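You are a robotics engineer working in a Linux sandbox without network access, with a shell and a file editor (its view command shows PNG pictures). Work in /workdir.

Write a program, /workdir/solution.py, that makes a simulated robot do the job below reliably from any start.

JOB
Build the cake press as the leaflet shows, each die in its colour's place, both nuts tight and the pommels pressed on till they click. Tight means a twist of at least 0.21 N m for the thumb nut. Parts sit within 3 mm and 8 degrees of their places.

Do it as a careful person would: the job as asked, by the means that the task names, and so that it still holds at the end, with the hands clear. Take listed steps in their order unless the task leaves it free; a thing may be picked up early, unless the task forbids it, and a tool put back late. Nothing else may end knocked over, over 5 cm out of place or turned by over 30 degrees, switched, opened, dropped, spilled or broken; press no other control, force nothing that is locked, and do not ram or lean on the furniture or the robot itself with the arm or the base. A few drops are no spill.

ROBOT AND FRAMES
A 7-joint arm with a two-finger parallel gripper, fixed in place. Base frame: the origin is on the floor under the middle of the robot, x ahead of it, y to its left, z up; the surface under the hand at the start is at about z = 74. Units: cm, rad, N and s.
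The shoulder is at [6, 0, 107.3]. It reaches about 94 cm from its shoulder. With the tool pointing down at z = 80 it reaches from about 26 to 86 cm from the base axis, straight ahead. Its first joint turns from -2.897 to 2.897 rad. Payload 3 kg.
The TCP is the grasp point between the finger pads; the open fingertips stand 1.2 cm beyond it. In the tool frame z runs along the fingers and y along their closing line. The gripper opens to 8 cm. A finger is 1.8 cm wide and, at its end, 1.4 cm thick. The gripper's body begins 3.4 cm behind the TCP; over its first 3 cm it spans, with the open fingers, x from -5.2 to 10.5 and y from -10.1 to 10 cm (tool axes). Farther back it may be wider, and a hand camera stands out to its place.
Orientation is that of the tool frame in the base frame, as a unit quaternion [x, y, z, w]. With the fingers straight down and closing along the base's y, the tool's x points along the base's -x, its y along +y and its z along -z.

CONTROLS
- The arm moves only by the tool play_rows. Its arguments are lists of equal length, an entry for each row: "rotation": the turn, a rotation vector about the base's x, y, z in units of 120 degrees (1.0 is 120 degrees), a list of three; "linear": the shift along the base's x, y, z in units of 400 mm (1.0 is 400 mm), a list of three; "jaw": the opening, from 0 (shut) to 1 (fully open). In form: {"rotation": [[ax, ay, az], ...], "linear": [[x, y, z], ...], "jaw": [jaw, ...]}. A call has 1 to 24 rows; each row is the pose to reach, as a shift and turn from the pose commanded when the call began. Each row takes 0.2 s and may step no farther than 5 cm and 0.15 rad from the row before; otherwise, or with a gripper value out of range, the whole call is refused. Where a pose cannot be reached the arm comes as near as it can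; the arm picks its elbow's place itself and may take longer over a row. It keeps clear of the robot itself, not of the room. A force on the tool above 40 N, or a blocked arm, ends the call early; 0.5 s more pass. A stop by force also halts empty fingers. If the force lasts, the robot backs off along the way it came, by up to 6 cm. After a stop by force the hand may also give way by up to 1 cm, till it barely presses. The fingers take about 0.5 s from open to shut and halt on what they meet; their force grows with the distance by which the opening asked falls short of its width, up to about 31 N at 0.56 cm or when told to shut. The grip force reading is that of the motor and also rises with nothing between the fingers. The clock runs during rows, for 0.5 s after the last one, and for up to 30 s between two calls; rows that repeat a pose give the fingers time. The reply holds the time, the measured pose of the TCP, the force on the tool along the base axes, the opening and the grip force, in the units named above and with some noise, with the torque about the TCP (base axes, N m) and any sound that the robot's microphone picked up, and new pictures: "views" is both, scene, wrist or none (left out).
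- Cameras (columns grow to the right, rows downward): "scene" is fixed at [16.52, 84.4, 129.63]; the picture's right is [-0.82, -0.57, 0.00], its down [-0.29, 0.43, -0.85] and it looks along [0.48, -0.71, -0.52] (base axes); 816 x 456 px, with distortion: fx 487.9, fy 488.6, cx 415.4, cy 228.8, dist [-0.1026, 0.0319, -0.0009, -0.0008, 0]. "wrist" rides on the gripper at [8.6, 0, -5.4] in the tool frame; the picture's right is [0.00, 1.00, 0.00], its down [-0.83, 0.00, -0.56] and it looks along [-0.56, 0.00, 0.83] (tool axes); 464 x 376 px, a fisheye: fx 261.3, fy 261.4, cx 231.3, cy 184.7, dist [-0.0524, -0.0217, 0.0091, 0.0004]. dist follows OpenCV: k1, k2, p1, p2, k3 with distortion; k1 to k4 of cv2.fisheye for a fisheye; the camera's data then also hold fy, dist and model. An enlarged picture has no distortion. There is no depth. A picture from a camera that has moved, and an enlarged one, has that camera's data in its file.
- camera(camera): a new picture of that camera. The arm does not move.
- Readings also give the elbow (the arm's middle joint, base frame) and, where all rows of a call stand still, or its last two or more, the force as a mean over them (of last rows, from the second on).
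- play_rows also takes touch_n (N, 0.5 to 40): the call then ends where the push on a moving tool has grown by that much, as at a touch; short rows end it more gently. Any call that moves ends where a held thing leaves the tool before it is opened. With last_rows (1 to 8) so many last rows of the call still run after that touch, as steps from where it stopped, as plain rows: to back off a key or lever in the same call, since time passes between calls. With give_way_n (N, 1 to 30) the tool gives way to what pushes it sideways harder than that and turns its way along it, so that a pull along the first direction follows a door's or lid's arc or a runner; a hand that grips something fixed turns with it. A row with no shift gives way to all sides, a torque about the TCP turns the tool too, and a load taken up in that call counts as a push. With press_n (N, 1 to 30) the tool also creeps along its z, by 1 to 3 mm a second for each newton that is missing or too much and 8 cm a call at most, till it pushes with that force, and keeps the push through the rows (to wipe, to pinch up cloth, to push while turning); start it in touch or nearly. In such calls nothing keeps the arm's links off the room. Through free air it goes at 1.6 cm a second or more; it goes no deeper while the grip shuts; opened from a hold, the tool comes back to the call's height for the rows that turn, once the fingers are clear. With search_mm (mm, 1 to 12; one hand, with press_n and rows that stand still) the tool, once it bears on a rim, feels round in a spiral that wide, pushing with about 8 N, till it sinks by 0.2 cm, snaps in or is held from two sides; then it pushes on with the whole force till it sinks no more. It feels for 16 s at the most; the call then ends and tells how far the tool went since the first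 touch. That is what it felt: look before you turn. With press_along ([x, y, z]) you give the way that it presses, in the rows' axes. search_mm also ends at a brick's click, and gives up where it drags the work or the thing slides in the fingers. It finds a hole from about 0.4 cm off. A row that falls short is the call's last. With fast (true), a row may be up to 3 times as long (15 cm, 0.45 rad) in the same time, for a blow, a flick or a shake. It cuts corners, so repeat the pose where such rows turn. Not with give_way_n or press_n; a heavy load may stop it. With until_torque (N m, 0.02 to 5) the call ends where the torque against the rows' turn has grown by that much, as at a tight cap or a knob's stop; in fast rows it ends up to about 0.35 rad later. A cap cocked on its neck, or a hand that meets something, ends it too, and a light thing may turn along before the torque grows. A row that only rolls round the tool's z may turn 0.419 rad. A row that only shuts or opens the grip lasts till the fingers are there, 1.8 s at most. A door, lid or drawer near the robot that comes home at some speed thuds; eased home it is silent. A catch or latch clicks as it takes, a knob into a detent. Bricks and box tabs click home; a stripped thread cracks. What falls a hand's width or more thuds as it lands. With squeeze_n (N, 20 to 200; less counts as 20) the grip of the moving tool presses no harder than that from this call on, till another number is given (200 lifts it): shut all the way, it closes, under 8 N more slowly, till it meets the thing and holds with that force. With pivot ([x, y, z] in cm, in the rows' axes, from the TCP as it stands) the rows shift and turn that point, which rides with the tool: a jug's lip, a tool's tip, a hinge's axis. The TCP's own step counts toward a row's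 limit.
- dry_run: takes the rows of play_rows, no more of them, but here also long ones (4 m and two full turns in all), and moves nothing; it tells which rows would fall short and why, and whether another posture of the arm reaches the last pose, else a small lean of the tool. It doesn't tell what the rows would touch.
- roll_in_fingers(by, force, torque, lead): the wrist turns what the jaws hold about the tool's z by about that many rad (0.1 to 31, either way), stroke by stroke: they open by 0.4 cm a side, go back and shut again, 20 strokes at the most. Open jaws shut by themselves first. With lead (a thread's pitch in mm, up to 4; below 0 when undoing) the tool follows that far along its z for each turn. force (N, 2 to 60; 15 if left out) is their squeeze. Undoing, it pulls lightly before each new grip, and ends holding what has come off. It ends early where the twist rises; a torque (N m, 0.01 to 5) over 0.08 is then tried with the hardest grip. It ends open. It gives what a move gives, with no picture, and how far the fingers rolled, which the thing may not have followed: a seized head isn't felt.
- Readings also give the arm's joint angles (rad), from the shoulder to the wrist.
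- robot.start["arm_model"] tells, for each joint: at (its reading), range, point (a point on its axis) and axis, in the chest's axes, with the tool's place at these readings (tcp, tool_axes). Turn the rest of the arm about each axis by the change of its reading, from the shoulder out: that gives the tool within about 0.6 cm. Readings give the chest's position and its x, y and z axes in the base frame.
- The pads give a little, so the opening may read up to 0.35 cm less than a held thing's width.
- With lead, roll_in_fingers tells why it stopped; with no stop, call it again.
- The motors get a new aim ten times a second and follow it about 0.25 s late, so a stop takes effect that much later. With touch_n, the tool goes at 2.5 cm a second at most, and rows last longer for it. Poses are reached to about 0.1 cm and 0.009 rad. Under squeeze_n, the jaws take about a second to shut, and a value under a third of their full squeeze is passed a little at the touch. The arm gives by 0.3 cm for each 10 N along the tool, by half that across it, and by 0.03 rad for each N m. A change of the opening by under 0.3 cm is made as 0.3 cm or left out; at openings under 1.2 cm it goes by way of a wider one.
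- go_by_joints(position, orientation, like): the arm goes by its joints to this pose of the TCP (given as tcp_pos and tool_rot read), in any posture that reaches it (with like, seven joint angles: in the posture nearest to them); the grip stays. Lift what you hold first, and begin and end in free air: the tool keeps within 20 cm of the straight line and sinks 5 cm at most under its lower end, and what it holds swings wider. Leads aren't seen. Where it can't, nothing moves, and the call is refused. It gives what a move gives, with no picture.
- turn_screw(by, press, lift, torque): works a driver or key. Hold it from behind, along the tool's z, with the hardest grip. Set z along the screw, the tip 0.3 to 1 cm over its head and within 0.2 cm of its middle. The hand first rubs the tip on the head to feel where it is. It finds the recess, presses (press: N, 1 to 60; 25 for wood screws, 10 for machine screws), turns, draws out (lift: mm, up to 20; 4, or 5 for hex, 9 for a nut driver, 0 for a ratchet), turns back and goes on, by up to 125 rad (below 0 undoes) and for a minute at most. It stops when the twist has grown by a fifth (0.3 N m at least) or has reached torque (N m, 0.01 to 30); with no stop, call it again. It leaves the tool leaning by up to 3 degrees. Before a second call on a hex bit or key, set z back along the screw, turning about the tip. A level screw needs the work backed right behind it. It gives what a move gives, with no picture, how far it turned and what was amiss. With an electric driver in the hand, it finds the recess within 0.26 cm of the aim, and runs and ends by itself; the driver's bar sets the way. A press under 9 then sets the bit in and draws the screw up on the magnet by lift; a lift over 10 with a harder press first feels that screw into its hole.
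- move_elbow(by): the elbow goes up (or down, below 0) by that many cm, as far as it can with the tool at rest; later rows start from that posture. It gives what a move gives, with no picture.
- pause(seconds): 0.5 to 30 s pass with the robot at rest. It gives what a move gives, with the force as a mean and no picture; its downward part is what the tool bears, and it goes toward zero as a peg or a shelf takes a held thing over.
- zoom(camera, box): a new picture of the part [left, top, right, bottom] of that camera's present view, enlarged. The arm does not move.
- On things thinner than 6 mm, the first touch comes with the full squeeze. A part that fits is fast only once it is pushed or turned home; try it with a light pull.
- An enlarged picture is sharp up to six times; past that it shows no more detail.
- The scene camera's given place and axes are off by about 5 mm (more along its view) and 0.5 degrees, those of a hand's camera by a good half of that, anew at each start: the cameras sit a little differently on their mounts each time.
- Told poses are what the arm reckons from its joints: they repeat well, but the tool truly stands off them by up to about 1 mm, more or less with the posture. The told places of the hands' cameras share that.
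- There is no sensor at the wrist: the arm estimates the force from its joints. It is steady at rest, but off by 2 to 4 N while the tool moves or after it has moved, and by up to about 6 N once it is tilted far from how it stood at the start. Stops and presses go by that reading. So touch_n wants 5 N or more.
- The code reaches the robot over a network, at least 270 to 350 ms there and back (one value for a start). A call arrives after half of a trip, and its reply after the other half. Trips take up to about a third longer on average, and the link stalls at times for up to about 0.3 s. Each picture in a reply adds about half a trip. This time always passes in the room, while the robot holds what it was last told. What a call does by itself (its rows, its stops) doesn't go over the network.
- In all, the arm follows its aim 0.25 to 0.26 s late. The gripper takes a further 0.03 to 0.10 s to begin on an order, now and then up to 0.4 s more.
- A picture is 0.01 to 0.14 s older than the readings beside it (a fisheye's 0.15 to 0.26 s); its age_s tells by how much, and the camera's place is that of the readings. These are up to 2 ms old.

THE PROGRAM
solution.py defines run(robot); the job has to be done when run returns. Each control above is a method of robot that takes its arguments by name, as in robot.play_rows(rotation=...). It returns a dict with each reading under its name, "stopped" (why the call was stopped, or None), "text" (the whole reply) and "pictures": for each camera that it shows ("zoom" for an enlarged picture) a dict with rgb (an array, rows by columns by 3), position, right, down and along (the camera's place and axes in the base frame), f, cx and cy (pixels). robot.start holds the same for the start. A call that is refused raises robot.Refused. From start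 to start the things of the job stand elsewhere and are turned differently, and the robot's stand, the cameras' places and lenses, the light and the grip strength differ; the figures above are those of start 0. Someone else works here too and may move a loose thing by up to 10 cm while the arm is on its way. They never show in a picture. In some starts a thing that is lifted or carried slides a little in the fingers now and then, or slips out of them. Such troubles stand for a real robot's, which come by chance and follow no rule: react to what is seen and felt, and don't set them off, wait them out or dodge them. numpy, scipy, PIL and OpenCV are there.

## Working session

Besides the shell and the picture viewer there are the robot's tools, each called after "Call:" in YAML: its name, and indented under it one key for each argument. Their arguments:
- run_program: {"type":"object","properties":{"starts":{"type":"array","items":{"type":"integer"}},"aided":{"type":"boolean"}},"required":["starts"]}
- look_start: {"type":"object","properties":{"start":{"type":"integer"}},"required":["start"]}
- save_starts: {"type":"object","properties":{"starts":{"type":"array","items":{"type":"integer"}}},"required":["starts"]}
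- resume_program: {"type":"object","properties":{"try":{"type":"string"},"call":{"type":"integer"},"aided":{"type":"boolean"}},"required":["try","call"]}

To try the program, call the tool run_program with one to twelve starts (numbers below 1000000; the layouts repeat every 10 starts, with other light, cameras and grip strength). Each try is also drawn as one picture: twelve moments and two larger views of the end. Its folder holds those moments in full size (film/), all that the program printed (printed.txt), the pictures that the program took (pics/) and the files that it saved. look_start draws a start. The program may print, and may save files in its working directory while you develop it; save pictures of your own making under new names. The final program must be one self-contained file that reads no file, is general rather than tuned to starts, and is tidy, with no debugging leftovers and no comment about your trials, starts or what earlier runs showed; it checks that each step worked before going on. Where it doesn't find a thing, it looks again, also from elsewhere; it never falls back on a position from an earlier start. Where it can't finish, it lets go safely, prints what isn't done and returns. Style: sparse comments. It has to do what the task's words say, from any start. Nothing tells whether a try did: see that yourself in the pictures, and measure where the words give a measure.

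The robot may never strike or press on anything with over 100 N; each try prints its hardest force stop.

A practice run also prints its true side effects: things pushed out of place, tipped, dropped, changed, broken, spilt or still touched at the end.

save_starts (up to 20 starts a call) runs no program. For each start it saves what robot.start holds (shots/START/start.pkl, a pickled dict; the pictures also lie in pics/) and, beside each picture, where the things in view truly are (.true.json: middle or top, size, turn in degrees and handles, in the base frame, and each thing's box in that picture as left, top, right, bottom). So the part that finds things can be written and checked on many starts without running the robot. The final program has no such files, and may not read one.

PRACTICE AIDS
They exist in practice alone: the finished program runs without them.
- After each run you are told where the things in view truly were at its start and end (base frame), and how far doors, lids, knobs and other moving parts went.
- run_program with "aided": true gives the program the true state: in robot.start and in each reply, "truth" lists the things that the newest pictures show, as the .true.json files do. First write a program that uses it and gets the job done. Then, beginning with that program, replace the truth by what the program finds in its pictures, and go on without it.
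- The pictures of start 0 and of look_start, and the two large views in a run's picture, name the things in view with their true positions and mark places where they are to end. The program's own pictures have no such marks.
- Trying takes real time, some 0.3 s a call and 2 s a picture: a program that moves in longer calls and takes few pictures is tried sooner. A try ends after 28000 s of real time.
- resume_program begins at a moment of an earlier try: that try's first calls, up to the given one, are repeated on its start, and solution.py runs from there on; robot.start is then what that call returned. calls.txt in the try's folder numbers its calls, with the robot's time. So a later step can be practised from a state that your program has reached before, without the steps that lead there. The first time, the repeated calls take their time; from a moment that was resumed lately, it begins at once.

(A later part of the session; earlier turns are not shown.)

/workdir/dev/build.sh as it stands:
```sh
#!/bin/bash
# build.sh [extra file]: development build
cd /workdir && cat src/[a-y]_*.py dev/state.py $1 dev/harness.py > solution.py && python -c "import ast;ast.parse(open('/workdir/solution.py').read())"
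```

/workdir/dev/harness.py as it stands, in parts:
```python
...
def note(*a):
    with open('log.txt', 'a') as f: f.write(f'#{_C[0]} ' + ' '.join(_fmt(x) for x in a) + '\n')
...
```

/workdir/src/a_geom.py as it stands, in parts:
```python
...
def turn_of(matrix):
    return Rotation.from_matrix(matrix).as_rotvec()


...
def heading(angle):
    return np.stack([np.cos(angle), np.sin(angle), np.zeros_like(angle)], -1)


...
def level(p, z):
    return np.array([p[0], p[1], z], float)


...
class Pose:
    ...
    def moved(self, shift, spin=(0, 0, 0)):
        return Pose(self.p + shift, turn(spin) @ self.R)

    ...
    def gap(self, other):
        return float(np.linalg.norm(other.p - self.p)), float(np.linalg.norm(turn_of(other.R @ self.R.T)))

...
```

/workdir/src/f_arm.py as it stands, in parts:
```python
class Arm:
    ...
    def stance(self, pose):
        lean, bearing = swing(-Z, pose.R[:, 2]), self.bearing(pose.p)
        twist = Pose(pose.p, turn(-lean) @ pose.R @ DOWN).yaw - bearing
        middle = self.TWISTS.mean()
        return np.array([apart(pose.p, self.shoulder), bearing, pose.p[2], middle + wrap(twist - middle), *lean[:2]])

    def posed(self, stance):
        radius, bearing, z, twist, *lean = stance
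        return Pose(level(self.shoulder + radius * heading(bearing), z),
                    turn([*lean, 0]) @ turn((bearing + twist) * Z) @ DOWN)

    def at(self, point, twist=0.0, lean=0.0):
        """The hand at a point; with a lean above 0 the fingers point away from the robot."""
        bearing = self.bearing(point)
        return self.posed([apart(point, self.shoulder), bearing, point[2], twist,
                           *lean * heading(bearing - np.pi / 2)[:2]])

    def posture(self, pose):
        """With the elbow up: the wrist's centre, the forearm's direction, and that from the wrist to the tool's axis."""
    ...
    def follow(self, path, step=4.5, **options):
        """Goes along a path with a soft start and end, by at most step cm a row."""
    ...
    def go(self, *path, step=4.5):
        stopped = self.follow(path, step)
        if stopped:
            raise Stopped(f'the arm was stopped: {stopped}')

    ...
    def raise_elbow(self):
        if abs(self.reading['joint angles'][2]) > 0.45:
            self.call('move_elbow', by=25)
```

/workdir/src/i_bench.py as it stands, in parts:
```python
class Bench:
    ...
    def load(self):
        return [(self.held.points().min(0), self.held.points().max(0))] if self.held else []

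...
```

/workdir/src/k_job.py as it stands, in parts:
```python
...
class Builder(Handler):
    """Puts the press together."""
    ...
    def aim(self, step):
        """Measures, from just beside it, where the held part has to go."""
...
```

View /workdir/runs/024_start4/film.png

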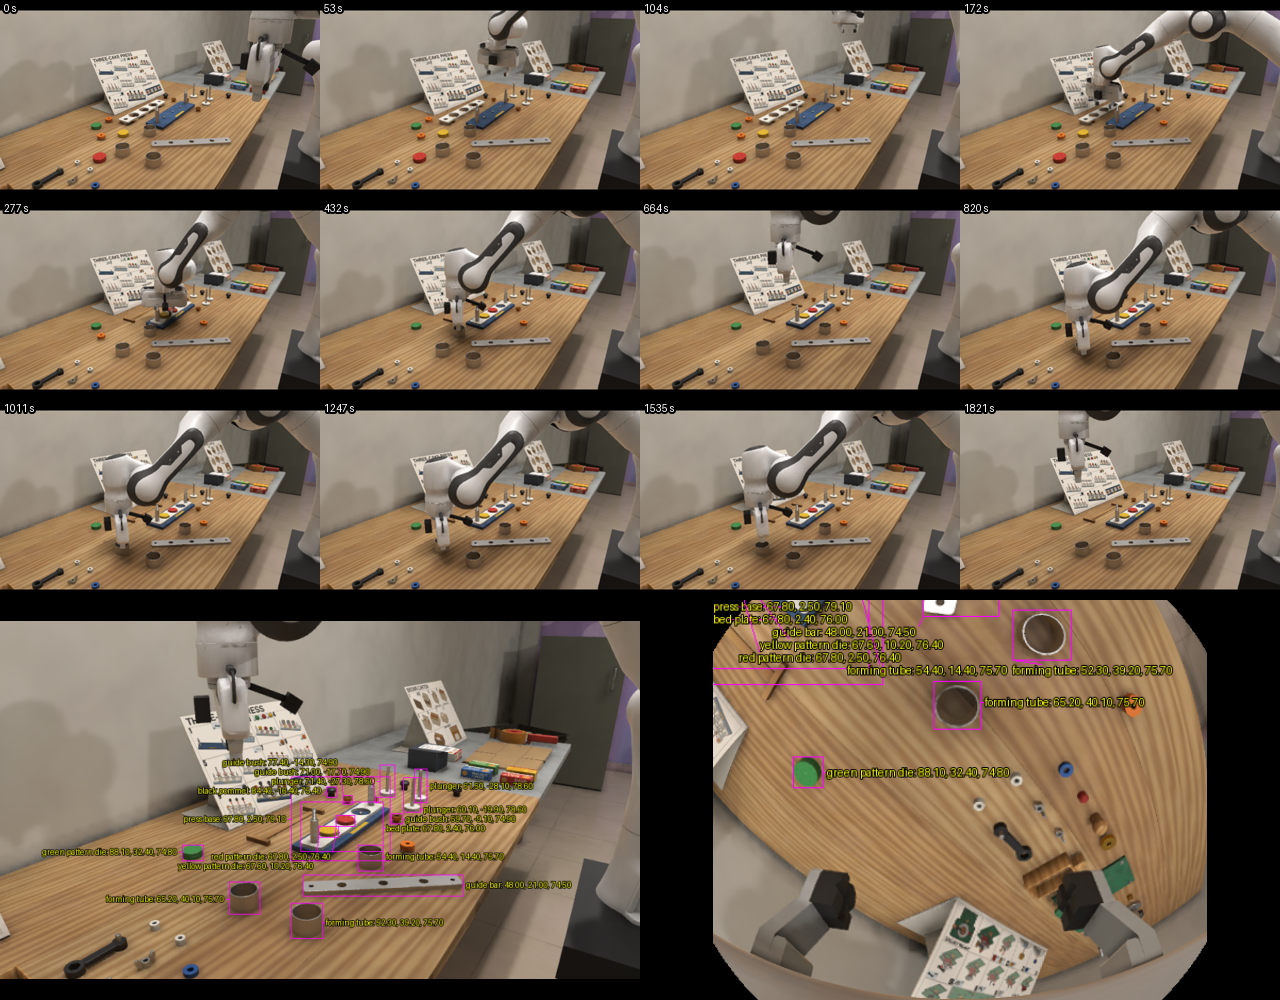

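```bash
cd /workdir; sed 's/stopped in row.*as far along as the tool got//' runs/024_start6/log.txt | cut -c1-170 | awk 'NR<30 || /TROUBLE|park|make room|base again|pommel|rolled|tapped|searched/' | head -120; echo; sed 's/stopped in row.*as far along as the tool got//' runs/024_start7/log.txt | cut -c1-170 | grep -B4 -A6 "TROUBLE"
```

```text
#15 feel  [42.16 -49.34 76.84] [0.2 -0.5 0.3] [42.15 -49.38 75.613]
#34 calibrated 9 0.031 [8.136 -0.065 -5.274] [-0.116 0.204 -0.03] [40.929 -48.027 75.64] -135.02
#38 inspect [1.414 -51.632 74.04] [[pommel 0 0.97 70]]
#39 inspect [12.831 -34.77 74.04] [[bush 0 0.63 49]]
#40 inspect [22.671 -63.991 74.04] [[plunger 0 0.93 149]]
#41 inspect [11.163 -54.095 74.04] [[bush 0 0.8 93] [thumb nut 0 0.34 -17]]
#44 inspect [33.63 -26.491 74.04] [[red die 0 0.77 71]]
#45 inspect [52.271 -26.912 74.04] [[yellow die 0 0.84 89]]
#46 inspect [35.412 -16.227 74.04] [[tube 0 0.65 57]]
#47 inspect [16.156 -66.912 74.04] [[bush 0 0.86 98] [thumb nut 0 0.43 -2]]
#51 inspect [55.876 -15.239 74.04] [[tube 0 0.66 59]]
#54 inspect [87.334 -7.614 74.04] [[pommel 0 0.36 -13]]
#57 inspect [67.196 -37.923 74.04] [[green die 0 0.71 57]]
#58 inspect [68.291 -46.838 74.04] [[thumb nut 0 0.96 80]]
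#59 inspect [75.561 -24.889 74.04] [[thumb nut 0 0.97 82]]
#60 inspect [81.167 -43.556 74.04] [[tube 0 0.81 103]]
#61 inspect [87.011 -8.504 74.04] [[pommel 0 0.44 -1]]
#62 inspect [82.416 -13.49 74.04] [[bush 0 0.33 -32]]
#65 inspect [30.786 -84.431 74.04] [[pommel 0 0.93 71]]
#66 inspect [27.352 -71.289 74.04] [[plunger 0 0.95 152]]
#69 inspect [5.285 -78.554 74.04] [[pommel 0 0.94 65]]
#70 inspect [16.377 -76.972 74.04] [[plunger 0 0.96 154]]
#72 make room bed plate [48.337 -55.01 75.24]
#77 sight bed plate 0.997 [0.124 0.113 -0.024] [-0 0 0.07] [94.808 0 -0]
#80 sight bed plate 0.969 [0.017 0.009 0.001] [-0 0 0.002] [94.741 0 -0]
#83 grip 5.74 29.7
#85 hold bed plate 0.896 [-0.026 -0.041 1.269] [-0.018 -0.041 -0.024] [0.022 0.242 -0.295] 5.74
#85 park [63.187 -23.73 74.148] 0.4 0 [94.853 -0 0]
#88 hold bed plate 0.976 [-0.025 -0.042 1.275] [0.001 -0.001 0.006] [0.006 -0.018 -0.003] 5.74
#91 make room guide bar [33.069 -39.041 74.04]
#104 park [20.986 -40.959 74.077] 0.142 0 [90.706 0.177 -0.467]
#248 TROUBLE the hand met something on its way
#259 park [60.506 -25.683 73.993] 0.081 0 [124.748 -35.508 -5.933]
#470 rolled 18.85 None [0.01 0.11 0.01] 
#475 rolled 15.708 None [-0.02 0.16 0.21] 
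#480 rolled 3.211 the twist at the wrist rose to the torque asked for [-0.04 0.11 0.14] 
#507 rolled 17.628 None [0.05 0.21 0.13] 
#512 rolled 15.708 None [0.04 0.13 0.11] 
#517 rolled 4.538 the twist at the wrist rose to the torque asked for [-0.03 0.14 0.19] 
#526 sight pommel 0.847 [-0.106 -0.153 0.01] [0 0 0] [15 0 -0]
#531 hold pommel 0.933 [0.068 -0.035 2.243] [0.09 -0.038 -0.117] [-0.132 -0.27 -0.001] 2.91
#533 target pommel 0.981 [0.004 0.077 0.024] 17.559
#536 hold pommel 0.923 [0.075 -0.038 2.235] [0.006 -0.003 -0.008] [-0.009 -0.087 -0] 2.91
#539 lowered pommel 1.086 [0.033 -0.054 1.061] [0.8 -1.3 -1.8]
#540 searched 0.206 [0.145 0.165 0.181] None
#545 seated pommel 0.631 [-0.015 0.024 -0.01]
#550 sight pommel 0.806 [0.007 -0.112 0.073] [0 -0 -0] [-25 0 -0]
#555 hold pommel 0.927 [0.062 -0.047 2.198] [0.097 -0.045 -0.054] [-0.058 -0.332 -0.001] 2.86
#557 target pommel 0.971 [-0.074 0.012 0.041] 23.972
#560 hold pommel 0.903 [0.051 -0.041 2.21] [-0.011 0.006 0.012] [-0.128 0.018 -0] 2.86
#563 lowered pommel 0.24 [0.007 0.001 0.199] [0 -0.5 0.1]
#568 seated pommel 0.62 [-0.083 0.182 0.083]
#570 TROUBLE the hand cannot get at the pommel
#573 TROUBLE the hand cannot get at the pommel
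#576 TROUBLE the hand cannot get at the pommel
#579 TROUBLE the hand cannot get at the pommel
#582 TROUBLE the hand cannot get at the pommel
#585 TROUBLE the hand cannot get at the pommel
#588 TROUBLE the hand cannot get at the pommel

#78 grip 5.73 43.2
#80 hold bed plate 0.924 [-0.01 0.021 1.303] [-0 0.021 -0.016] [-0.052 0.104 0.028] 5.73
#82 target bed plate 0.921 [0.074 -0.037 -0.015] 91.447
#85 hold bed plate 0.899 [0.001 0.024 1.303] [0.011 0.003 -0] [-0.154 0.086 0.044] 5.73
#88 TROUBLE the part slipped out of the fingers
#92 seated bed plate 0.948 [0.05 0 -0.015]
#92 STEP state01.pkl
#97 sight red die 0.859 [0.138 0.012 0.03] [-0 0 0] [20 11.225 -9.95]
#100 grip 4.26 42.9
#102 hold red die 0.84 [0.457 0.011 1.729] [0.052 0.013 -0] [-0.055 0.263 0] 4.26
#102 park [44.007 60.206 74.063] 0.088 0 [20.304 14.674 -3.111]
--
#116 grip 4.23 42.5
#118 hold red die 0.973 [0.02 0.006 2.059] [0.047 0.009 0.012] [-0.054 0.232 -0] 4.23
#121 target red die 1 [0.04 0.014 0.075] 15.482
#124 hold red die 0.948 [0.024 0.004 2.063] [0.004 -0.002 0.004] [-0.082 0.141 -0] 4.23
#125 TROUBLE the part slipped out of the fingers
#129 seated red die 0.899 [0.033 0.105 -0.032]
#129 STEP state02.pkl
#134 sight yellow die 0.132 [-0.586 0.836 0.021] [-0 0 -0] [15 0 -0]
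#134 TROUBLE the yellow die is no longer where it was seen
#138 inspect [51.824 44.656 74.06] [[yellow die 0 0.03 -94] [yellow die 90 0.07 -101] [yellow die 180 0.04 -117]]
#139 inspect [53.957 52.483 74.06] [[yellow die 0 0.89 99] [yellow die 90 0.27 -37] [yellow die 180 0.59 39]]
#142 sight yellow die 0.889 [0.036 0.077 0.034] [-0 0 0] [0 0 -0]
#145 grip 4.23 42.9
#147 hold yellow die 0.956 [0.084 0.003 2.047] [0.08 0.002 -0.042] [0.201 0.239 0] 4.23
#149 target yellow die 0.936 [0.043 0.03 0.09] -62.261
--
#359 seated bush 0.733 [-0.001 0.055 0.011]
#359 STEP state12.pkl
#364 sight bush 0.936 [0.065 -0.133 -0.025] [0 0 0] [15 0 -0]
#367 grip 2.46 42.6
#368 TROUBLE the part slipped out of the fingers
#372 inspect [57.651 -24.129 74.06] [[bush 0 0.75 79] [bush 63 0.52 18] [bush 90 0.27 -49] [bush 180 0.34 -29] [thumb nut 0 0.44 -1] [thumb nut 40 0.45 0] [thumb nut 90 0
#375 inspect [57.714 -24.221 74.06] [[bush 0 0.74 76] [bush 63 0.51 16] [bush 90 0.3 -41] [bush 180 0.29 -45]]
#378 sight bush 0.927 [0.056 -0.098 -0.044] [0 0 0] [15 0 -0]
#381 grip 2.44 42.6
#383 hold bush 0.962 [0.057 0.009 2.332] [0.021 0.012 -0.018] [-0.026 0.27 0] 2.44
#385 target bush 0.948 [0.021 -0.112 -0.037] 19.805
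--
#395 seated bush 0.737 [-0.028 -0.033 -0.006]
#395 STEP state13.pkl
#400 sight bush 0.929 [0.041 -0.144 -0.03] [0 0 0] [15 0 -0]
#403 grip 2.46 43.1
#404 TROUBLE the part slipped out of the fingers
#408 inspect [48.079 -21.607 74.06] [[bush 0 0.76 80] [bush 63 0.53 21] [bush 90 0.28 -46] [bush 180 0.28 -48]]
#411 inspect [48.102 -21.606 74.06] [[bush 0 0.76 80] [bush 63 0.5 13] [bush 90 0.29 -44] [bush 180 0.31 -38]]
#414 sight bush 0.922 [0.016 -0.105 -0.008] [0 0 0] [15 0 -0]
#417 grip 2.44 43
#419 hold bush 0.972 [-0.019 0.002 2.382] [0.027 0.016 0.005] [-0.142 0.278 0] 2.44
#421 target bush 0.972 [-0.04 -0.055 0.033] 31.208
```

```bash
cd /workdir; python - <<'EOF'
import pickle, numpy as np, glob
d=pickle.load(open('shots/0/start.pkl','rb')) if glob.glob('shots/0/start.pkl') else None
print(glob.glob('shots/*')[:3])
np.set_printoptions(precision=3,suppress=True)
for k,v in d['arm_model'].items(): print(k,v)
import sys; sys.path.insert(0,'dev')
for s in range(10):
    st=pickle.load(open(f'runs/005_start{s}/'+[f.split('/')[-1] for f in glob.glob(f'runs/005_start{s}/*.pkl')][0],'rb')) if glob.glob(f'runs/005_start{s}/*.pkl') else None
    print(s, glob.glob(f'runs/005_start{s}/*.*')[:6])
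EOF
```

```text
['shots/3', 'shots/8', 'shots/5']
at [-0.12689, -0.44384, -0.28501, 2.73528, -0.16319, 0.84264, -0.27768]
range [[-2.86234, 2.86234], [-1.72788, 1.72788], [-2.86234, 2.86234], [0.10472, 3.03687], [-2.86234, 2.86234], [-0.57596, 3.12414], [-3.64774, 2.07694]]
point [[6.0, 0.0, 0.0], [6.0, 0.0, 0.0], [-7.46, 1.72, 28.54], [-0.66, -1.49, 31.94], [31.73, -12.07, 12.41], [31.73, -12.07, 12.41], [40.18, -14.47, 1.69]]
axis [[0.0, 0.0, 1.0], [0.1265, 0.992, 0.0], [-0.426, 0.0543, 0.9031], [0.3733, 0.9198, 0.1208], [0.717, -0.2035, -0.6667], [0.2727, 0.9621, -0.0004], [-0.0016, 0.0001, -1.0]]
slides [False, False, False, False, False, False, False]
tcp [40.16, -14.47, -8.31]
tool_axes [[-1.0, -0.0016, 0.0016], [-0.0016, 1.0, 0.0001], [-0.0016, 0.0001, -1.0]]
0 ['runs/005_start0/calls.txt', 'runs/005_start0/solution.py', 'runs/005_start0/printed.txt', 'runs/005_start0/shots.pkl', 'runs/005_start0/film.png']
1 ['runs/005_start1/calls.txt', 'runs/005_start1/solution.py', 'runs/005_start1/printed.txt', 'runs/005_start1/shots.pkl', 'runs/005_start1/film.png']
2 ['runs/005_start2/calls.txt', 'runs/005_start2/solution.py', 'runs/005_start2/printed.txt', 'runs/005_start2/shots.pkl', 'runs/005_start2/film.png']
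3 ['runs/005_start3/calls.txt', 'runs/005_start3/solution.py', 'runs/005_start3/printed.txt', 'runs/005_start3/shots.pkl', 'runs/005_start3/film.png']
4 ['runs/005_start4/calls.txt', 'runs/005_start4/solution.py', 'runs/005_start4/printed.txt', 'runs/005_start4/shots.pkl', 'runs/005_start4/film.png']
5 ['runs/005_start5/calls.txt', 'runs/005_start5/solution.py', 'runs/005_start5/printed.txt', 'runs/005_start5/shots.pkl', 'runs/005_start5/film.png']
6 ['runs/005_start6/calls.txt', 'runs/005_start6/solution.py', 'runs/005_start6/printed.txt', 'runs/005_start6/shots.pkl', 'runs/005_start6/film.png']
7 ['runs/005_start7/calls.txt', 'runs/005_start7/solution.py', 'runs/005_start7/printed.txt', 'runs/005_start7/shots.pkl', 'runs/005_start7/film.png']
8 ['runs/005_start8/calls.txt', 'runs/005_start8/solution.py', 'runs/005_start8/printed.txt', 'runs/005_start8/shots.pkl', 'runs/005_start8/film.png']
9 ['runs/005_start9/calls.txt', 'runs/005_start9/solution.py', 'runs/005_start9/printed.txt', 'runs/005_start9/shots.pkl', 'runs/005_start9/film.png']
```

```bash
cd /workdir; ls runs/005_start0 shots/0 shots/0/* | head -40; python - <<'EOF'
import glob, json, numpy as np
for s in range(20):
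    seen={}
    for f in glob.glob(f'shots/{s}/**/*.true.json',recursive=True):
        d=json.load(open(f))
        items=d if isinstance(d,list) else d.get('things',d)
        for t in items:
            p=t.get('middle') or t.get('top')
            seen[(t['name'],tuple(np.round(p,0)))]=np.hypot(p[0]-6,p[1])
    print(s, [(k[0],round(v,1)) for k,v in sorted(seen.items(),key=lambda kv:-kv[1])[:4]], 'min', round(min(seen.values()),1))
EOF
grep -n "DROP\|TROUBLE\|^#[0-9]* dry" runs/023_start1/log.txt | cut -c1-330
```

```text
shots/0/start.pkl

runs/005_start0:
calls.txt
film
film.png
pics
printed.txt
shots.pkl
solution.py

shots/0:
pics
start.pkl

shots/0/pics:
000_scene.json
000_scene.png
000_scene.true.json
000_wrist.json
000_wrist.png
000_wrist.true.json
22:#68 dry 55 180 50 0 True {'stopped': None, 'text': 'every row is in reach', 'every row is in reach': ''}
23:#69 dry 55 180 70 0 True {'stopped': None, 'text': 'would fall short: row 7, 8 (row 7: joint 5 at its end (1 is at the shoulder); short by 2.1 cm and 0.314 rad; no clear posture reaches the last pose from here; it does with the tool turned by [0.087, 0.0, 0.244] rad about the base axes)', 'would fall short': 'row 7, 8 (row 7:
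24:#70 dry 45 180 60 0 True {'stopped': None, 'text': 'would fall short: row 7, 8 (row 7: joint 5 at its end (1 is at the shoulder); short by 0.9 cm and 0.122 rad; no clear posture reaches the last pose from here; it does with the tool turned by [0.122, 0.0, 0.227] rad about the base axes)', 'would fall short': 'row 7, 8 (row 7:
25:#71 dry 55 0 -50 0 True {'stopped': None, 'text': 'every row is in reach', 'every row is in reach': ''}
26:#72 dry 55 0 50 90 True {'stopped': None, 'text': 'every row is in reach', 'every row is in reach': ''}
27:#73 dry 70 0 -30 0 False {'stopped': None, 'text': 'would fall short: row 8 (row 8: the arm is stretched; short by 1.1 cm and 0.017 rad; no clear posture reaches the last pose from here; it does with the tool turned by [0.314, -0.367, -0.192] rad about the base axes)', 'would fall short': 'row 8 (row 8: the arm is stretched; 
31:#86 DROP 0 bush 0.189 [40.19 -23.62 83.29] [-0.384 0.134 -0.204 2.677 0.082 0.33 -0.319] [0.04 0.002]
39:#105 DROP 1 bush 65.603 [59.32 -39.09 80.97] [-0.836 1.15 0.382 0.939 -0.307 1.674 -3.018] [0 0]
48:#126 DROP 2 bush 75.334 [54.1 -49.25 84.35] [-0.927 1.232 0.339 0.67 -0.286 1.792 -3.056] [0.044 0.247]
56:#145 DROP 3 pommel 1.34 [67.13 -30.24 83.32] [-0.173 0.738 -0.33 1.663 0.325 0.787 1.203] [0.049 0.005]
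64:#165 DROP 4 pommel 55.016 [60.12 -48.55 78.98] [-0.806 1.34 0.218 0.585 -0.208 1.58 -3.084] [0.116 0.146]
73:#186 DROP 5 pommel 25.992 [73.21 -40.13 83.22] [-0.686 1.283 0.401 0.642 -0.387 1.361 -3.047] [0.05 0.555]
81:#205 DROP 6 plunger 3.541 [52.96 -26.18 88.13] [-0.531 0.269 0.023 2.262 -0.024 0.62 -0.241] [0.037 0.009]
89:#224 DROP 7 plunger 27.187 [64.57 -36.71 83.34] [-0.559 1.15 0 0.81 -0.002 1.662 -0.262] [0.116 0.171]
97:#244 DROP 8 thumb nut 44.131 [64.84 32.8 78.85] [0.112 1.152 0.656 1.133 -0.576 1.459 -2.887] [0.029 0.007]
103:#258 TROUBLE 9 the hand met something on its way
107:#274 TROUBLE 10 the grasp missed the red die
110:#288 TROUBLE 11 the grasp missed the green die
113:#301 TROUBLE 12 the grasp missed the tube
117:#317 DROP 13 yellow die 0.369 [76.88 34.36 85.11] [0.567 1.091 -0.218 0.937 0.216 1.131 -0.335] [0.049 0.002]Traceback (most recent call last):
  File "<stdin>", line 9, in <module>
TypeError: 'NoneType' object is not subscriptable
```

```bash
cd /workdir; python - <<'EOF'
import glob, json, numpy as np
print(open('shots/0/pics/000_scene.true.json').read()[:600])
for s in range(20):
    seen={}
    for f in glob.glob(f'shots/{s}/**/*.true.json',recursive=True):
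        d=json.load(open(f))
        items=d if isinstance(d,list) else d.get('things',d)
        for t in items:
            p=t.get('middle') or t.get('top')
            if p is None: continue
            seen[(t['name'],tuple(np.round(p,0)))]=np.hypot(p[0]-6,p[1])
    if seen: print(s, [(k[0],round(v,1)) for k,v in sorted(seen.items(),key=lambda kv:-kv[1])[:4]], 'min', round(min(seen.values()),1))
EOF
sed -n 95,117p runs/023_start1/log.txt | cut -c1-200; sed -n 246,303p runs/023_start1/raw.txt | cut -c1-220 | grep -v zoom; sed -n 68,82p runs/024_start4/raw.txt | cut -c1-200
```

```text
{"time_s": 0.0, "things": [{"name": "press base", "centre": [59.4, 6.5, 79.1], "size": [32.0, 9.0, 10.2], "yaw": -95.0, "tilt": 0, "foot_top_z": [74.0, 84.2], "box": [390, 171, 510, 276]}, {"name": "bed plate", "centre": [73.3, 0.0, 75.6], "size": [31.0, 5.8, 0.8], "yaw": -87.0, "tilt": 0, "foot_top_z": [75.2, 76.0], "box": [371, 173, 459, 234]}, {"name": "guide bar", "centre": [48.0, 5.5, 74.5], "size": [30.0, 3.6, 1.0], "yaw": 83.0, "tilt": 0, "foot_top_z": [74.0, 75.0], "box": [456, 216, 547, 287]}, {"name": "yellow pattern die", "centre": [39.5, 42.6, 74.8], "size": [4.4, 4.4, 1.6], "yaw":
#238 grip 3.09 28.3
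#240 hold thumb nut 1 [-0.59 0.028 1.579] [-0.036 0.028 0.012] [0.054 0.4 0] 3.09
#244 DROP 8 thumb nut 44.131 [64.84 32.8 78.85] [0.112 1.152 0.656 1.133 -0.576 1.459 -2.887] [0.029 0.007]
#245 heard None
#249 WIDE 8 thumb nut [64.904 32.726 73.954]
#249 checkpoint state09.pkl
#250 ZOOM 8
#256 sight thumb nut 0.993 [-0.042 0.071 -0.075] 0 [180 7.796 -34.121]
#258 TROUBLE 9 the hand met something on its way
#264 inspect [57.673 28.569 73.99] [[thumb nut 0.667] [bush 0.334]]
#268 sight red die 0.864 [-0.024 -0.101 -0.002] -0 [180 12.883 -43.116]
#271 grip 0 19.8
#274 TROUBLE 10 the grasp missed the red die
#283 sight green die 0.868 [0.038 0.023 0.035] 0 [180 25.911 -36.791]
#286 grip 0 20.8
#288 TROUBLE 11 the grasp missed the green die
#296 sight tube 0.692 [0.063 -0.073 -0.079] -0 [180 13.954 -40.144]
#299 grip 0 19.6
#301 TROUBLE 12 the grasp missed the tube
#309 sight yellow die 0.901 [-0.06 0.072 0.02] -0 [15 0 -0]
#312 grip 4.22 27.4
#314 hold yellow die 0.951 [0.026 0.019 2.079] [0.042 0.019 0.026] [0.031 0.283 0] 4.22
#317 DROP 13 yellow die 0.369 [76.88 34.36 85.11] [0.567 1.091 -0.218 0.937 0.216 1.131 -0.335] [0.049 0.002]
#246 play_rows 5 {} 466.8 [64.82 32.8 88.82] [1.4 0.1 -1.7] 7.99 0 [0.086 1 0.702 1.152 -0.52 1.588 -2.892] None
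#247 play_rows 24 {} 472.6 [57.57 28.62 100.8] [2 -0.2 -0.1] 7.99 0 [0.103 0.22 0.426 1.97 -0.105 1 -0.112] None
#248 play_rows 2 {} 473.9 [57.03 28.36 100.99] [1.5 2 0.3] 7.99 0 [0.115 0.183 0.41 2.016 -0.093 0.958 0.068] None
#251 play_rows 7 {} 477.3 [71.44 14.96 100.99] [-0.3 1.4 0.6] 7.99 0 [0.005 0.438 0.258 1.639 -0.119 1.077 0.07] None
#253 play_rows 24 {} 484.1 [78.32 16.55 86.43] [1.1 1.3 0.7] 4.69 0.1 [-0.22 0.791 0.419 1.721 -1.065 0.197 -2.178] None
#254 play_rows 2 {} 485.4 [78.76 16.61 86.54] [-0.2 0.5 0.5] 4.69 0 [-0.209 0.801 0.398 1.7 -1.152 0.161 -2.281] None
#255 play_rows 18 {'touch_n': 8} 489.9 [78.79 16.6 77.65] [0.8 1.5 1.2] 4.69 0.1 [-0.066 0.977 0.209 1.557 -1.304 0.045 -2.08] None
#257 play_rows 1 {} 491.6 [78.76 16.75 77.58] [1.8 1.9 0.8] 4.69 0 [-0.061 0.979 0.206 1.555 -1.306 0.045 -2.073] None
#258 play_rows 5 {'touch_n': 8} 493.2 [79.6 16.98 77.1] [-0.6 0.6 -0.3] 4.69 0 [-0.063 1.014 0.216 1.511 -1.292 0.052 -2.098] stopped in row 4: the arm was blocked; the commanded pose is now the measured one
#259 play_rows 4 {} 495.3 [79.56 17.07 77.11] [-0.9 0 0.1] 7.99 0.1 [-0.059 1.012 0.213 1.511 -1.295 0.049 -2.093] None
#260 play_rows 13 {'touch_n': 8} 498.8 [79.56 16.89 82.99] [0 1.9 -1.9] 7.99 0 [-0.148 0.888 0.326 1.62 -1.203 0.12 -2.22] None
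#261 play_rows 24 {} 504.6 [39.09 9.58 99.62] [1.8 -0.6 0] 7.99 0.1 [-0.333 -0.7 0.663 2.826 0.532 0.901 -0.714] None
#262 play_rows 3 {} 506.6 [34.73 8.48 100.9] [1.9 -0.3 0.5] 7.99 0.1 [-0.099 -0.801 0.414 2.897 0.344 1.023 -0.276] None
#265 play_rows 24 {} 511.5 [34.46 8.37 95.81] [1.5 0.5 -1.1] 5.92 0 [1.054 -1.143 -1.019 3.033 -1.121 1.045 -0.066] None
#266 play_rows 2 {} 512.6 [34.47 8.36 95.81] [1.6 0.7 -1] 5.92 0.1 [1.054 -1.141 -1.018 3.033 -1.119 1.045 -0.066] None
#267 play_rows 24 {'touch_n': 8} 513.7 [34.47 8.37 95.82] [1.6 0.7 -1] 5.92 0 [1.054 -1.141 -1.018 3.033 -1.119 1.045 -0.066] None
#269 play_rows 12 {} 515.4 [34.47 8.36 95.82] [1.6 0.8 -0.9] 5.92 0.1 [1.054 -1.141 -1.018 3.033 -1.119 1.045 -0.066] None
#270 play_rows 20 {'touch_n': 8} 516.5 [34.47 8.36 95.82] [1.5 0.7 -0.9] 5.92 0 [1.054 -1.141 -1.018 3.033 -1.119 1.045 -0.066] None
#271 play_rows 4 {} 518.6 [34.49 8.41 95.82] [1.1 0.8 -0.1] 0 19.8 [1.056 -1.14 -1.018 3.032 -1.119 1.044 -0.065] None
#272 play_rows 4 {} 520.6 [34.49 8.41 95.82] [1.1 0.6 0] 5.88 0.1 [1.056 -1.14 -1.018 3.032 -1.119 1.044 -0.065] None
#273 play_rows 24 {'touch_n': 8} 521.9 [34.49 8.41 95.82] [1.1 0.8 0.1] 5.88 0 [1.056 -1.14 -1.018 3.032 -1.119 1.044 -0.065] None
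#274 play_rows 22 {'touch_n': 8} 523.3 [34.49 8.41 95.82] [1.2 0.6 0] 5.88 0.1 [1.056 -1.14 -1.018 3.032 -1.119 1.044 -0.065] None
#275 play_rows 4 {} 525.3 [34.49 8.41 95.82] [1.2 0.8 0] 7.99 0.1 [1.056 -1.14 -1.018 3.032 -1.119 1.044 -0.065] None
#276 play_rows 13 {'touch_n': 8} 528.8 [34.42 8.43 101.8] [0.5 0.7 0.2] 7.99 0 [1.072 -1.248 -0.833 2.958 -0.923 1.213 -0.112] None
#277 play_rows 14 {} 532.5 [40.43 24.17 108.93] [-0.1 0.1 -1] 7.99 0.1 [1.318 -0.689 -0.724 2.597 -0.339 0.871 1.204] None
#278 move_elbow 0 {'by': 25} 534 [40.46 24.14 108.94] [0.3 0 0.8] 7.99 0 [0.995 -0.569 -0.426 2.609 -0.044 0.829 0.977] None
#280 play_rows 24 {} 541.1 [44.71 27.19 87.23] [0.3 0.5 -0.1] 5.88 0 [2.857 -0.394 -2.166 2.759 0.468 -0.541 -2.513] None
#281 play_rows 10 {} 542.4 [44.91 27.24 86.78] [-1.2 0.8 -0.8] 5.88 0 [2.861 -0.435 -2.175 2.751 0.466 -0.572 -2.66] None
#282 play_rows 20 {'touch_n': 8} 543.7 [45.03 27.24 86.43] [0.8 1.5 0.8] 5.88 0.1 [2.866 -0.442 -2.187 2.744 0.461 -0.564 -2.676] None
#284 play_rows 6 {} 545.6 [45.18 27.24 86.26] [-1.4 0.7 -1.2] 5.88 0.1 [2.857 -0.459 -2.18 2.737 0.469 -0.571 -2.745] None
#285 play_rows 9 {'touch_n': 8} 546.9 [45.39 27.27 85.98] [1.5 -0.2 -0.2] 5.88 0 [2.859 -0.476 -2.173 2.721 0.51 -0.569 -2.815] None
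#286 play_rows 4 {} 548.9 [45.4 27.27 85.98] [1.5 -0.2 0] 0 20.8 [2.859 -0.476 -2.173 2.721 0.51 -0.569 -2.815] None
#287 play_rows 4 {} 551 [45.4 27.27 85.98] [1.6 -0.3 -0.1] 5.95 0.2 [2.859 -0.476 -2.173 2.721 0.51 -0.569 -2.815] None
#288 play_rows 20 {'touch_n': 8} 552.3 [45.5 27.26 85.9] [-0.8 0.7 -0.1] 5.95 0.1 [2.866 -0.473 -2.185 2.719 0.503 -0.564 -2.838] None
#289 play_rows 4 {} 554.2 [45.5 27.26 85.9] [-0.8 0.4 0.1] 7.99 0 [2.866 -0.473 -2.185 2.719 0.503 -0.564 -2.836] None
#290 play_rows 13 {'touch_n': 8} 557.6 [45.45 27.3 91.95] [-1.3 -0.4 -0.5] 7.99 0 [2.515 -0.204 -1.833 2.775 0.435 -0.34 -2.663] None
#291 play_rows 24 {} 563.3 [47.25 13.96 104.69] [0.6 1.8 0.4] 7.99 0.1 [0.195 -0.351 0.127 2.525 0.056 0.89 0.356] None
#293 play_rows 24 {} 570.7 [53.43 16.28 89.38] [0 0.6 -0.9] 6.39 0 [1.998 1.421 -1.466 2.583 2.15 1.07 -3.641] None
#294 play_rows 3 {} 571.9 [53.74 16.46 89.36] [1.4 -0.2 -0.7] 6.39 0.2 [2.049 1.723 -1.454 2.609 2.278 1.253 -3.643] None
#295 play_rows 18 {'touch_n': 8} 573.4 [53.68 16.6 88.39] [1.1 1.2 1.8] 6.39 0.1 [2.058 1.728 -1.424 2.602 2.297 1.229 -3.641] None
#297 play_rows 3 {} 575.1 [53.73 16.71 88.19] [0.6 0.9 0.6] 6.39 0.1 [2.058 1.728 -1.419 2.599 2.3 1.223 -3.641] None
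#298 play_rows 10 {'touch_n': 8} 576.4 [53.83 16.95 87.79] [-0.6 0 -0.9] 6.39 0 [2.061 1.733 -1.408 2.59 2.304 1.21 -3.636] None
#299 play_rows 4 {} 578.5 [53.83 16.93 87.79] [-0.7 0.1 -1] 0 19.6 [2.061 1.733 -1.408 2.59 2.304 1.21 -3.636] None
#300 play_rows 4 {} 580.5 [53.83 16.94 87.79] [-0.6 0.1 -0.9] 6.46 0 [2.061 1.733 -1.408 2.59 2.304 1.21 -3.636] None
#301 play_rows 10 {'touch_n': 8} 581.7 [53.72 16.96 87.67] [1.1 0.3 0.2] 6.46 0.1 [2.065 1.733 -1.405 2.59 2.306 1.206 -3.636] None
#302 play_rows 4 {} 583.6 [53.73 16.96 87.67] [1.2 0.5 0] 7.96 0.1 [2.065 1.733 -1.405 2.59 2.306 1.206 -3.636] None
#303 play_rows 13 {'touch_n': 8} 587.1 [53.76 17.02 93.59] [-1 0.8 0.1] 7.96 0.1 [2.051 1.674 -1.569 2.608 2.136 1.248 -3.637] None
#68 play_rows 22 {} 116.8 [74.96 20.73 101] [-0.3 -0.3 1.3] 8 0.1 [0.209 0.599 0.11 1.368 -0.068 1.176 0.037] None
#69 zoom 0 {'camera': 'wrist'} None
#70 play_rows 24 {} 123.6 [86.27 25.04 86.77] [1.3 1.2 1.1] 4.7 0.1 [0.101 1.038 0.318 1.171 -0.808 0.564 -2.279] None
#71 play_rows 15 {'touch_n': 8} 127.6 [86.25 24.94 79.28] [0.6 0.8 1] 4.7 0.1 [0.134 1.189 0.267 1.077 -0.836 0.496 -2.244] None
#72 zoom 0 {'camera': 'wrist'} None
#73 play_rows 1 {} 129.4 [86.19 25 79.19] [0.8 -0.5 0.9] 4.7 0 [0.136 1.19 0.267 1.077 -0.836 0.494 -2.243] None
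#74 play_rows 9 {'touch_n': 8} 132.1 [88.27 24.92 75.56] [1 -0.7 2.1] 4.7 0.1 [0.164 1.403 0.291 0.78 -0.784 0.559 -2.356] None
#75 play_rows 4 {} 134.7 [88.24 24.97 75.57] [1 -2 2.2] 3.12 36.7 [0.166 1.4 0.29 0.785 -0.785 0.555 -2.351] None
#76 play_rows 3 {'touch_n': 8} 136.2 [88.23 25.02 77.06] [1.6 1.2 -0.2] 3.12 37.1 [0.154 1.354 0.298 0.834 -0.782 0.559 -2.349] None
#77 zoom 0 {'camera': 'wrist'} None
#78 play_rows 19 {} 142.1 [50.68 3.98 81.64] [0.8 -0.1 2.3] 3.04 36.8 [0.243 0.276 -0.065 2.485 -1.031 0.593 -0.716] None
#79 play_rows 9 {'touch_n': 8} 144.8 [50.66 4.02 77.18] [1.9 1.8 3.2] 3.04 36.9 [0.257 0.412 -0.089 2.433 -1.133 0.538 -0.597] None
#80 zoom 0 {'camera': 'wrist'} None
#81 play_rows 24 {'touch_n': 5} 148.8 [50.68 4.06 75.64] [2.2 0.9 0.8] 3.04 36.9 [0.264 0.459 -0.098 2.41 -1.162 0.52 -0.559] stopped in row 13: the force on the tool changed by as much as was asked; 
#82 play_rows 4 {} 150.7 [50.68 4.06 75.64] [2.2 0.9 0.9] 4.24 0 [0.264 0.459 -0.098 2.41 -1.162 0.52 -0.559] None
```

```bash
cd /workdir; python - <<'EOF'
import glob, json, numpy as np
for s in range(20):
    seen={}
    for f in glob.glob(f'shots/{s}/**/*.true.json',recursive=True):
        for t in json.load(open(f))['things']:
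            p=t['centre']
            seen[(t['name'],tuple(np.round(p,0)))]=np.hypot(p[0]-6,p[1])
    if seen: print(s, [(k[0][:12],float(round(v,1))) for k,v in sorted(seen.items(),key=lambda kv:-kv[1])[:4]], 'min', round(min(seen.values()),1))
import pickle
for s in range(20):
    d=pickle.load(open(f'shots/{s}/start.pkl','rb')); print(s, d['chest position'], d['arm_model']['point'][0], d['tcp_pos'])
EOF
for s in 0 1 2 3 4 5 6 7 8 9; do head -c 1500 runs/005_start$s/printed.txt | head -3; done; grep -h "sight.* \[[-0-9.]* [-0-9.]* [-0-9.]*\]$" runs/022*/log.txt | awk '{print}' | grep -v " -\?0 -\?0\]$" | cut -c1-150
```

```text
0 [('red pattern ', 85.8), ('guide bush', 75.2), ('black pommel', 75.1), ('forming tube', 69.0)] min 32.2
1 [('forming tube', 80.8), ('yellow patte', 78.8), ('plunger', 72.5), ('plunger', 69.4)] min 30.2
2 [('red pattern ', 84.6), ('plunger', 78.8), ('guide bush', 74.0), ('green patter', 72.3)] min 37.0
3 [('plunger', 88.9), ('plunger', 82.7), ('red pattern ', 79.4), ('forming tube', 78.0)] min 50.5
4 [('green patter', 88.3), ('black pommel', 80.1), ('red pattern ', 78.6), ('bed plate', 75.5)] min 47.0
5 [('green patter', 76.0), ('yellow patte', 74.7), ('guide bush', 73.3), ('forming tube', 72.4)] min 47.2
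6 [('black pommel', 88.0), ('forming tube', 87.2), ('plunger', 77.8), ('plunger', 74.3)] min 33.6
7 [('red pattern ', 82.4), ('green patter', 76.5), ('bed plate', 75.4), ('forming tube', 73.9)] min 44.9
8 [('forming tube', 84.3), ('guide bush', 76.7), ('forming tube', 75.2), ('red pattern ', 75.0)] min 38.6
9 [('guide bush', 88.7), ('green patter', 75.2), ('red pattern ', 74.4), ('bed plate', 67.1)] min 40.2
10 [('red pattern ', 85.8), ('guide bush', 75.2), ('black pommel', 75.1), ('forming tube', 69.0)] min 32.2
11 [('forming tube', 80.8), ('yellow patte', 78.8), ('plunger', 72.5), ('plunger', 69.4)] min 30.2
12 [('red pattern ', 84.5), ('plunger', 78.7), ('guide bush', 74.1), ('green patter', 72.3)] min 37.0
13 [('plunger', 88.9), ('plunger', 82.7), ('red pattern ', 79.4), ('forming tube', 78.0)] min 50.5
14 [('green patter', 88.3), ('black pommel', 80.1), ('red pattern ', 78.6), ('bed plate', 75.5)] min 47.0
15 [('green patter', 76.0), ('yellow patte', 74.7), ('guide bush', 73.3), ('forming tube', 72.4)] min 47.2
16 [('black pommel', 88.0), ('forming tube', 87.2), ('plunger', 77.8), ('plunger', 74.3)] min 33.6
17 [('red pattern ', 82.4), ('green patter', 76.5), ('bed plate', 75.4), ('forming tube', 73.8)] min 45.0
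18 [('forming tube', 84.3), ('guide bush', 76.6), ('forming tube', 75.2), ('red pattern ', 75.0)] min 38.6
19 [('guide bush', 88.7), ('green patter', 75.2), ('red pattern ', 74.4), ('bed plate', 67.1)] min 40.2
0 [0.0, -0.02, 107.29] [6.0, 0.0, 0.0] [40.17, -14.48, 98.99]
1 [0.01, -0.0, 107.29] [6.0, 0.0, 0.0] [38.79, 29.14, 107.82]
2 [-0.01, 0.0, 107.29] [6.0, 0.0, 0.0] [24.03, 37.53, 99.44]
3 [0.0, 0.01, 107.3] [6.0, 0.0, 0.0] [28.92, 46.39, 100.79]
4 [-0.02, 0.01, 107.31] [6.0, 0.0, 0.0] [24.36, 34.09, 102.62]
5 [-0.0, 0.01, 107.31] [6.0, 0.0, 0.0] [26.24, 33.03, 99.55]
6 [0.0, 0.0, 107.29] [6.0, 0.0, 0.0] [17.02, -43.52, 104.53]
7 [0.0, -0.0, 107.31] [6.0, 0.0, 0.0] [28.5, 36.62, 101.39]
8 [-0.02, 0.01, 107.32] [6.0, 0.0, 0.0] [47.96, 7.47, 108.86]
9 [0.01, -0.0, 107.29] [6.0, 0.0, 0.0] [41.03, -12.28, 108.13]
10 [-0.0, 0.01, 107.31] [6.0, 0.0, 0.0] [44.83, 26.83, 104.5]
11 [0.01, 0.01, 107.3] [6.0, 0.0, 0.0] [34.95, -33.15, 99.59]
12 [0.0, -0.02, 107.31] [6.0, 0.0, 0.0] [41.76, -24.77, 103.74]
13 [-0.01, 0.0, 107.31] [6.0, 0.0, 0.0] [25.75, 34.52, 103.65]
14 [0.01, 0.01, 107.3] [6.0, 0.0, 0.0] [28.67, 31.94, 98.78]
15 [0.02, -0.0, 107.31] [6.0, 0.0, 0.0] [34.8, -23.31, 108.72]
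16 [0.01, -0.0, 107.3] [6.0, 0.0, 0.0] [42.98, -21.78, 106.99]
17 [0.01, -0.01, 107.3] [6.0, 0.0, 0.0] [45.63, 29.19, 99.75]
18 [0.01, -0.0, 107.32] [6.0, 0.0, 0.0] [43.14, 30.61, 101.51]
19 [0.0, -0.0, 107.29] [6.0, 0.0, 0.0] [52.68, -5.24, 104.71]
#204 sight tube 0.88 [0.046 -0.002 -0.02] -0 [0 2.397 -7.633]
#97 sight red die 0.847 [-0.122 0.028 -0.059] -0 [180 12.275 -18.257]
#410 sight thumb nut 0.667 [-0.201 0.045 0.009] -0 [0 2.97 -7.428]
#95 sight red die 0.899 [-0.072 0.056 0.034] -0 [0 3.435 -7.225]
#264 sight plunger 0.889 [-0.069 0.089 0.065] -0 [0 -3.09 -14.678]
#301 sight plunger 0.911 [-0.071 0.023 0.011] -0 [0 -10.777 -35.396]
```

```bash
cd /workdir; python - <<'EOF'
import glob, json, numpy as np
for f in glob.glob('shots/9/**/*.true.json',recursive=True):
    for t in json.load(open(f))['things']: print(t['name'],t['centre'], round(np.hypot(t['centre'][0]-6,t['centre'][1]),1))
EOF
cat > dev/t_reach.py <<'EOF'

def run(robot):
    b = Builder(robot); arm = b.arm
    import json
    bearing = BEARING
    def pose(r, z, lean, twist=180): return arm.at(level(arm.shoulder + r * heading(np.float64(bearing)), z), np.radians(twist), np.radians(lean))
    def path(goal, n=12):
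        return [arm.posed(s) for s in np.linspace(arm.stance(arm.aim), arm.stance(goal), n + 1)[1:]]
    arm.go(arm.pose.moved(10 * Z))
    arm.go(*path(pose(70, 102, 0, 0), 30)); arm.raise_elbow()
    for lean in (37, 44, 48):
        arm.go(*path(pose(72, 98, 10), 30))
        arm.go(*path(pose(84, 88, lean), 30))
        note('at', lean, arm.reading['joint angles'], arm.posture(arm.aim)[1] @ arm.posture(arm.aim)[2])
        for r in (86, 87, 87.5, 88, 88.5, 89):
            rows = path(pose(r, 75.7, lean), 8)
            res = robot.dry_run(linear=[((row.p - arm.aim.p) / 40).tolist() for row in rows], rotation=[(turn_of(row.R @ arm.aim.R.T) / np.radians(120)).tolist() for row in rows], jaw=[1] * 8)
            w, f, o = arm.posture(rows[-1])
            note('dry', lean, r, np.linalg.norm(w - arm.shoulder), f @ o, res['text'][:150])
        for r in (87, 88, 88.5, 89, 89.5, 90):
            goal = pose(r, 79, lean + 2)
            s = arm.follow(path(goal, 6), 1)
            w, f, o = arm.posture(goal)
            note('real', lean, r, np.linalg.norm(w - arm.shoulder), f @ o, goal.gap(arm.pose), arm.reading['joint angles'], arm.reading['wrist_force'], s)
            if s: break
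        arm.follow([arm.aim @ Pose(-6 * Z)], 1)
        arm.follow([arm.aim.moved(6 * Z)], 1)
EOF
```

```text
press base [62.9, 5.0, 79.1] 57.1
bed plate [72.9, 5.6, 75.6] 67.1
guide bar [53.7, 3.3, 74.5] 47.8
yellow pattern die [45.7, 41.0, 74.8] 57.1
forming tube [61.6, 28.3, 75.7] 62.4
plunger [58.8, -19.7, 78.6] 56.4
guide bush [59.8, -28.0, 74.9] 60.7
red pattern die [74.1, 30.0, 74.8] 74.4
forming tube [43.6, 17.9, 75.7] 41.6
plunger [34.0, -28.9, 78.6] 40.2
guide bush [90.7, -26.3, 74.9] 88.7
green pattern die [80.3, 11.7, 74.8] 75.2
forming tube [58.2, 42.2, 75.7] 67.1
plunger [46.7, -25.3, 78.6] 47.9
guide bush [46.4, -35.8, 74.9] 54.0
black pommel [52.2, -42.6, 75.4] 62.8
press base [62.9, 5.0, 79.1] 57.1
bed plate [72.9, 5.6, 75.6] 67.1
guide bar [53.7, 3.3, 74.5] 47.8
yellow pattern die [45.7, 41.0, 74.8] 57.1
forming tube [61.6, 28.3, 75.7] 62.4
plunger [58.8, -19.7, 78.6] 56.4
guide bush [59.8, -28.0, 74.9] 60.7
red pattern die [74.1, 30.0, 74.8] 74.4
forming tube [43.6, 17.9, 75.7] 41.6
plunger [34.0, -28.9, 78.6] 40.2
guide bush [90.7, -26.3, 74.9] 88.7
green pattern die [80.3, 11.7, 74.8] 75.2
forming tube [58.2, 42.2, 75.7] 67.1
plunger [46.7, -25.3, 78.6] 47.9
guide bush [46.4, -35.8, 74.9] 54.0
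black pommel [52.2, -42.6, 75.4] 62.8
```

Call:
look_start:
  start: 9

```text
clock: 0.0
tcp_pos: [41.03, -12.28, 108.13]
tool_rot: [0.0, 1.0, 0.0, 0.0]
wrist_force: [0.0, 0.0, 0.0]
ft_torque: [0.0, 0.0, 0.0]
opening: 8.01
grasp_force: 0.1
joint angles: [-0.314, -0.559, -0.021, 2.588, -0.012, 1.112, -0.326]
elbow: [-3.3, 2.8, 138.47]
chest position: [0.01, -0.0, 107.29]
chest axes: [[1.0, 0.0, 0.0], [0.0, 1.0, 0.0], [0.0, 0.0, 1.0]]
pictures: runs/025_start9/pics/000_scene.png, runs/025_start9/pics/000_wrist.png
```

View /workdir/runs/025_start9/pics/000_scene.png

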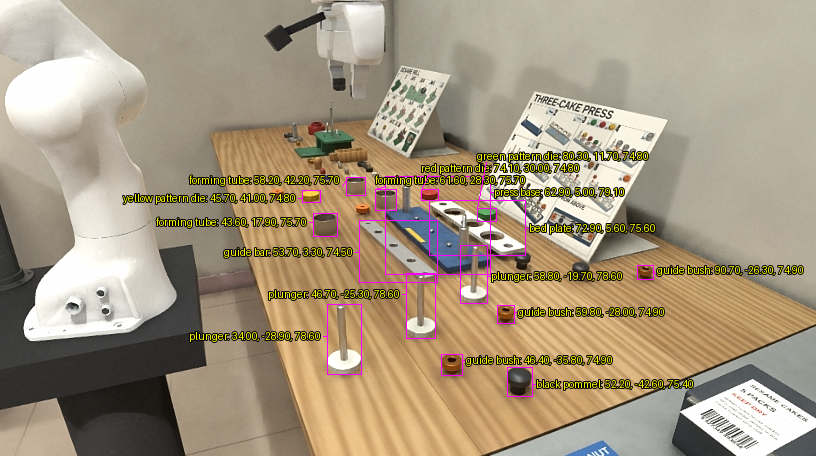

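```bash
cd /workdir; sed -i 's/bearing = BEARING/bearing = float(np.arctan2(-26.3, 84.7))/' dev/t_reach.py; dev/build.sh dev/t_reach.py && echo ok
```

```text
ok
```

Call:
run_program:
  starts: [9]

```text
start 9: the program ran to its end; ended at 70 s after 51 calls; force stops 0; side effects: none; picture: runs/026_start9/film.png
truly, at the start (base frame, cm): press base middle [62.9, 5.0, 79.1], turned -90.0 degrees; bed plate middle [72.9, 5.6, 75.6], turned -88.0 degrees; guide bar middle [53.7, 3.3, 74.5], turned -87.0 degrees; yellow pattern die middle [45.7, 41.0, 74.8], turned -109.0 degrees; forming tube middle [61.6, 28.3, 75.7], turned -167.0 degrees; plunger middle [58.8, -19.7, 78.6], turned -87.0 degrees; guide bush middle [59.8, -28.0, 74.9], turned -10.0 degrees; red pattern die middle [74.1, 30.0, 74.8], turned 76.0 degrees; forming tube middle [43.6, 17.9, 75.7], turned 114.0 degrees; plunger middle [34.0, -28.9, 78.6], turned 2.0 degrees; guide bush middle [90.7, -26.3, 74.9], turned -25.0 degrees; green pattern die middle [80.3, 11.7, 74.8], turned -2.0 degrees; forming tube middle [58.2, 42.2, 75.7], turned -110.0 degrees; plunger middle [46.7, -25.3, 78.6], turned 159.0 degrees; guide bush middle [46.4, -35.8, 74.9], turned 105.0 degrees; black pommel middle [52.2, -42.6, 75.4], turned 84.0 degrees
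truly, at the end (base frame, cm): press base middle [62.9, 5.0, 79.1], turned -90.0 degrees; bed plate middle [72.9, 5.6, 75.6], turned -88.0 degrees; guide bar middle [53.7, 3.3, 74.5], turned -87.0 degrees; yellow pattern die middle [45.7, 41.0, 74.8], turned -109.0 degrees; forming tube middle [61.6, 28.3, 75.7], turned -167.0 degrees; plunger middle [58.8, -19.7, 78.6], turned -87.0 degrees; guide bush middle [59.8, -28.0, 74.9], turned -10.0 degrees; red pattern die middle [74.1, 30.0, 74.8], turned 76.0 degrees; forming tube middle [43.6, 17.9, 75.7], turned 114.0 degrees; plunger middle [34.0, -28.9, 78.6], turned 2.0 degrees; guide bush middle [90.7, -26.3, 74.9], turned -25.0 degrees; green pattern die middle [80.3, 11.7, 74.8], turned -2.0 degrees; forming tube middle [58.2, 42.2, 75.7], turned -110.0 degrees; plunger middle [46.7, -25.3, 78.6], turned 159.0 degrees; guide bush middle [46.4, -35.8, 74.9], turned 105.0 degrees; black pommel middle [52.2, -42.6, 75.4], turned 84.0 degrees
```

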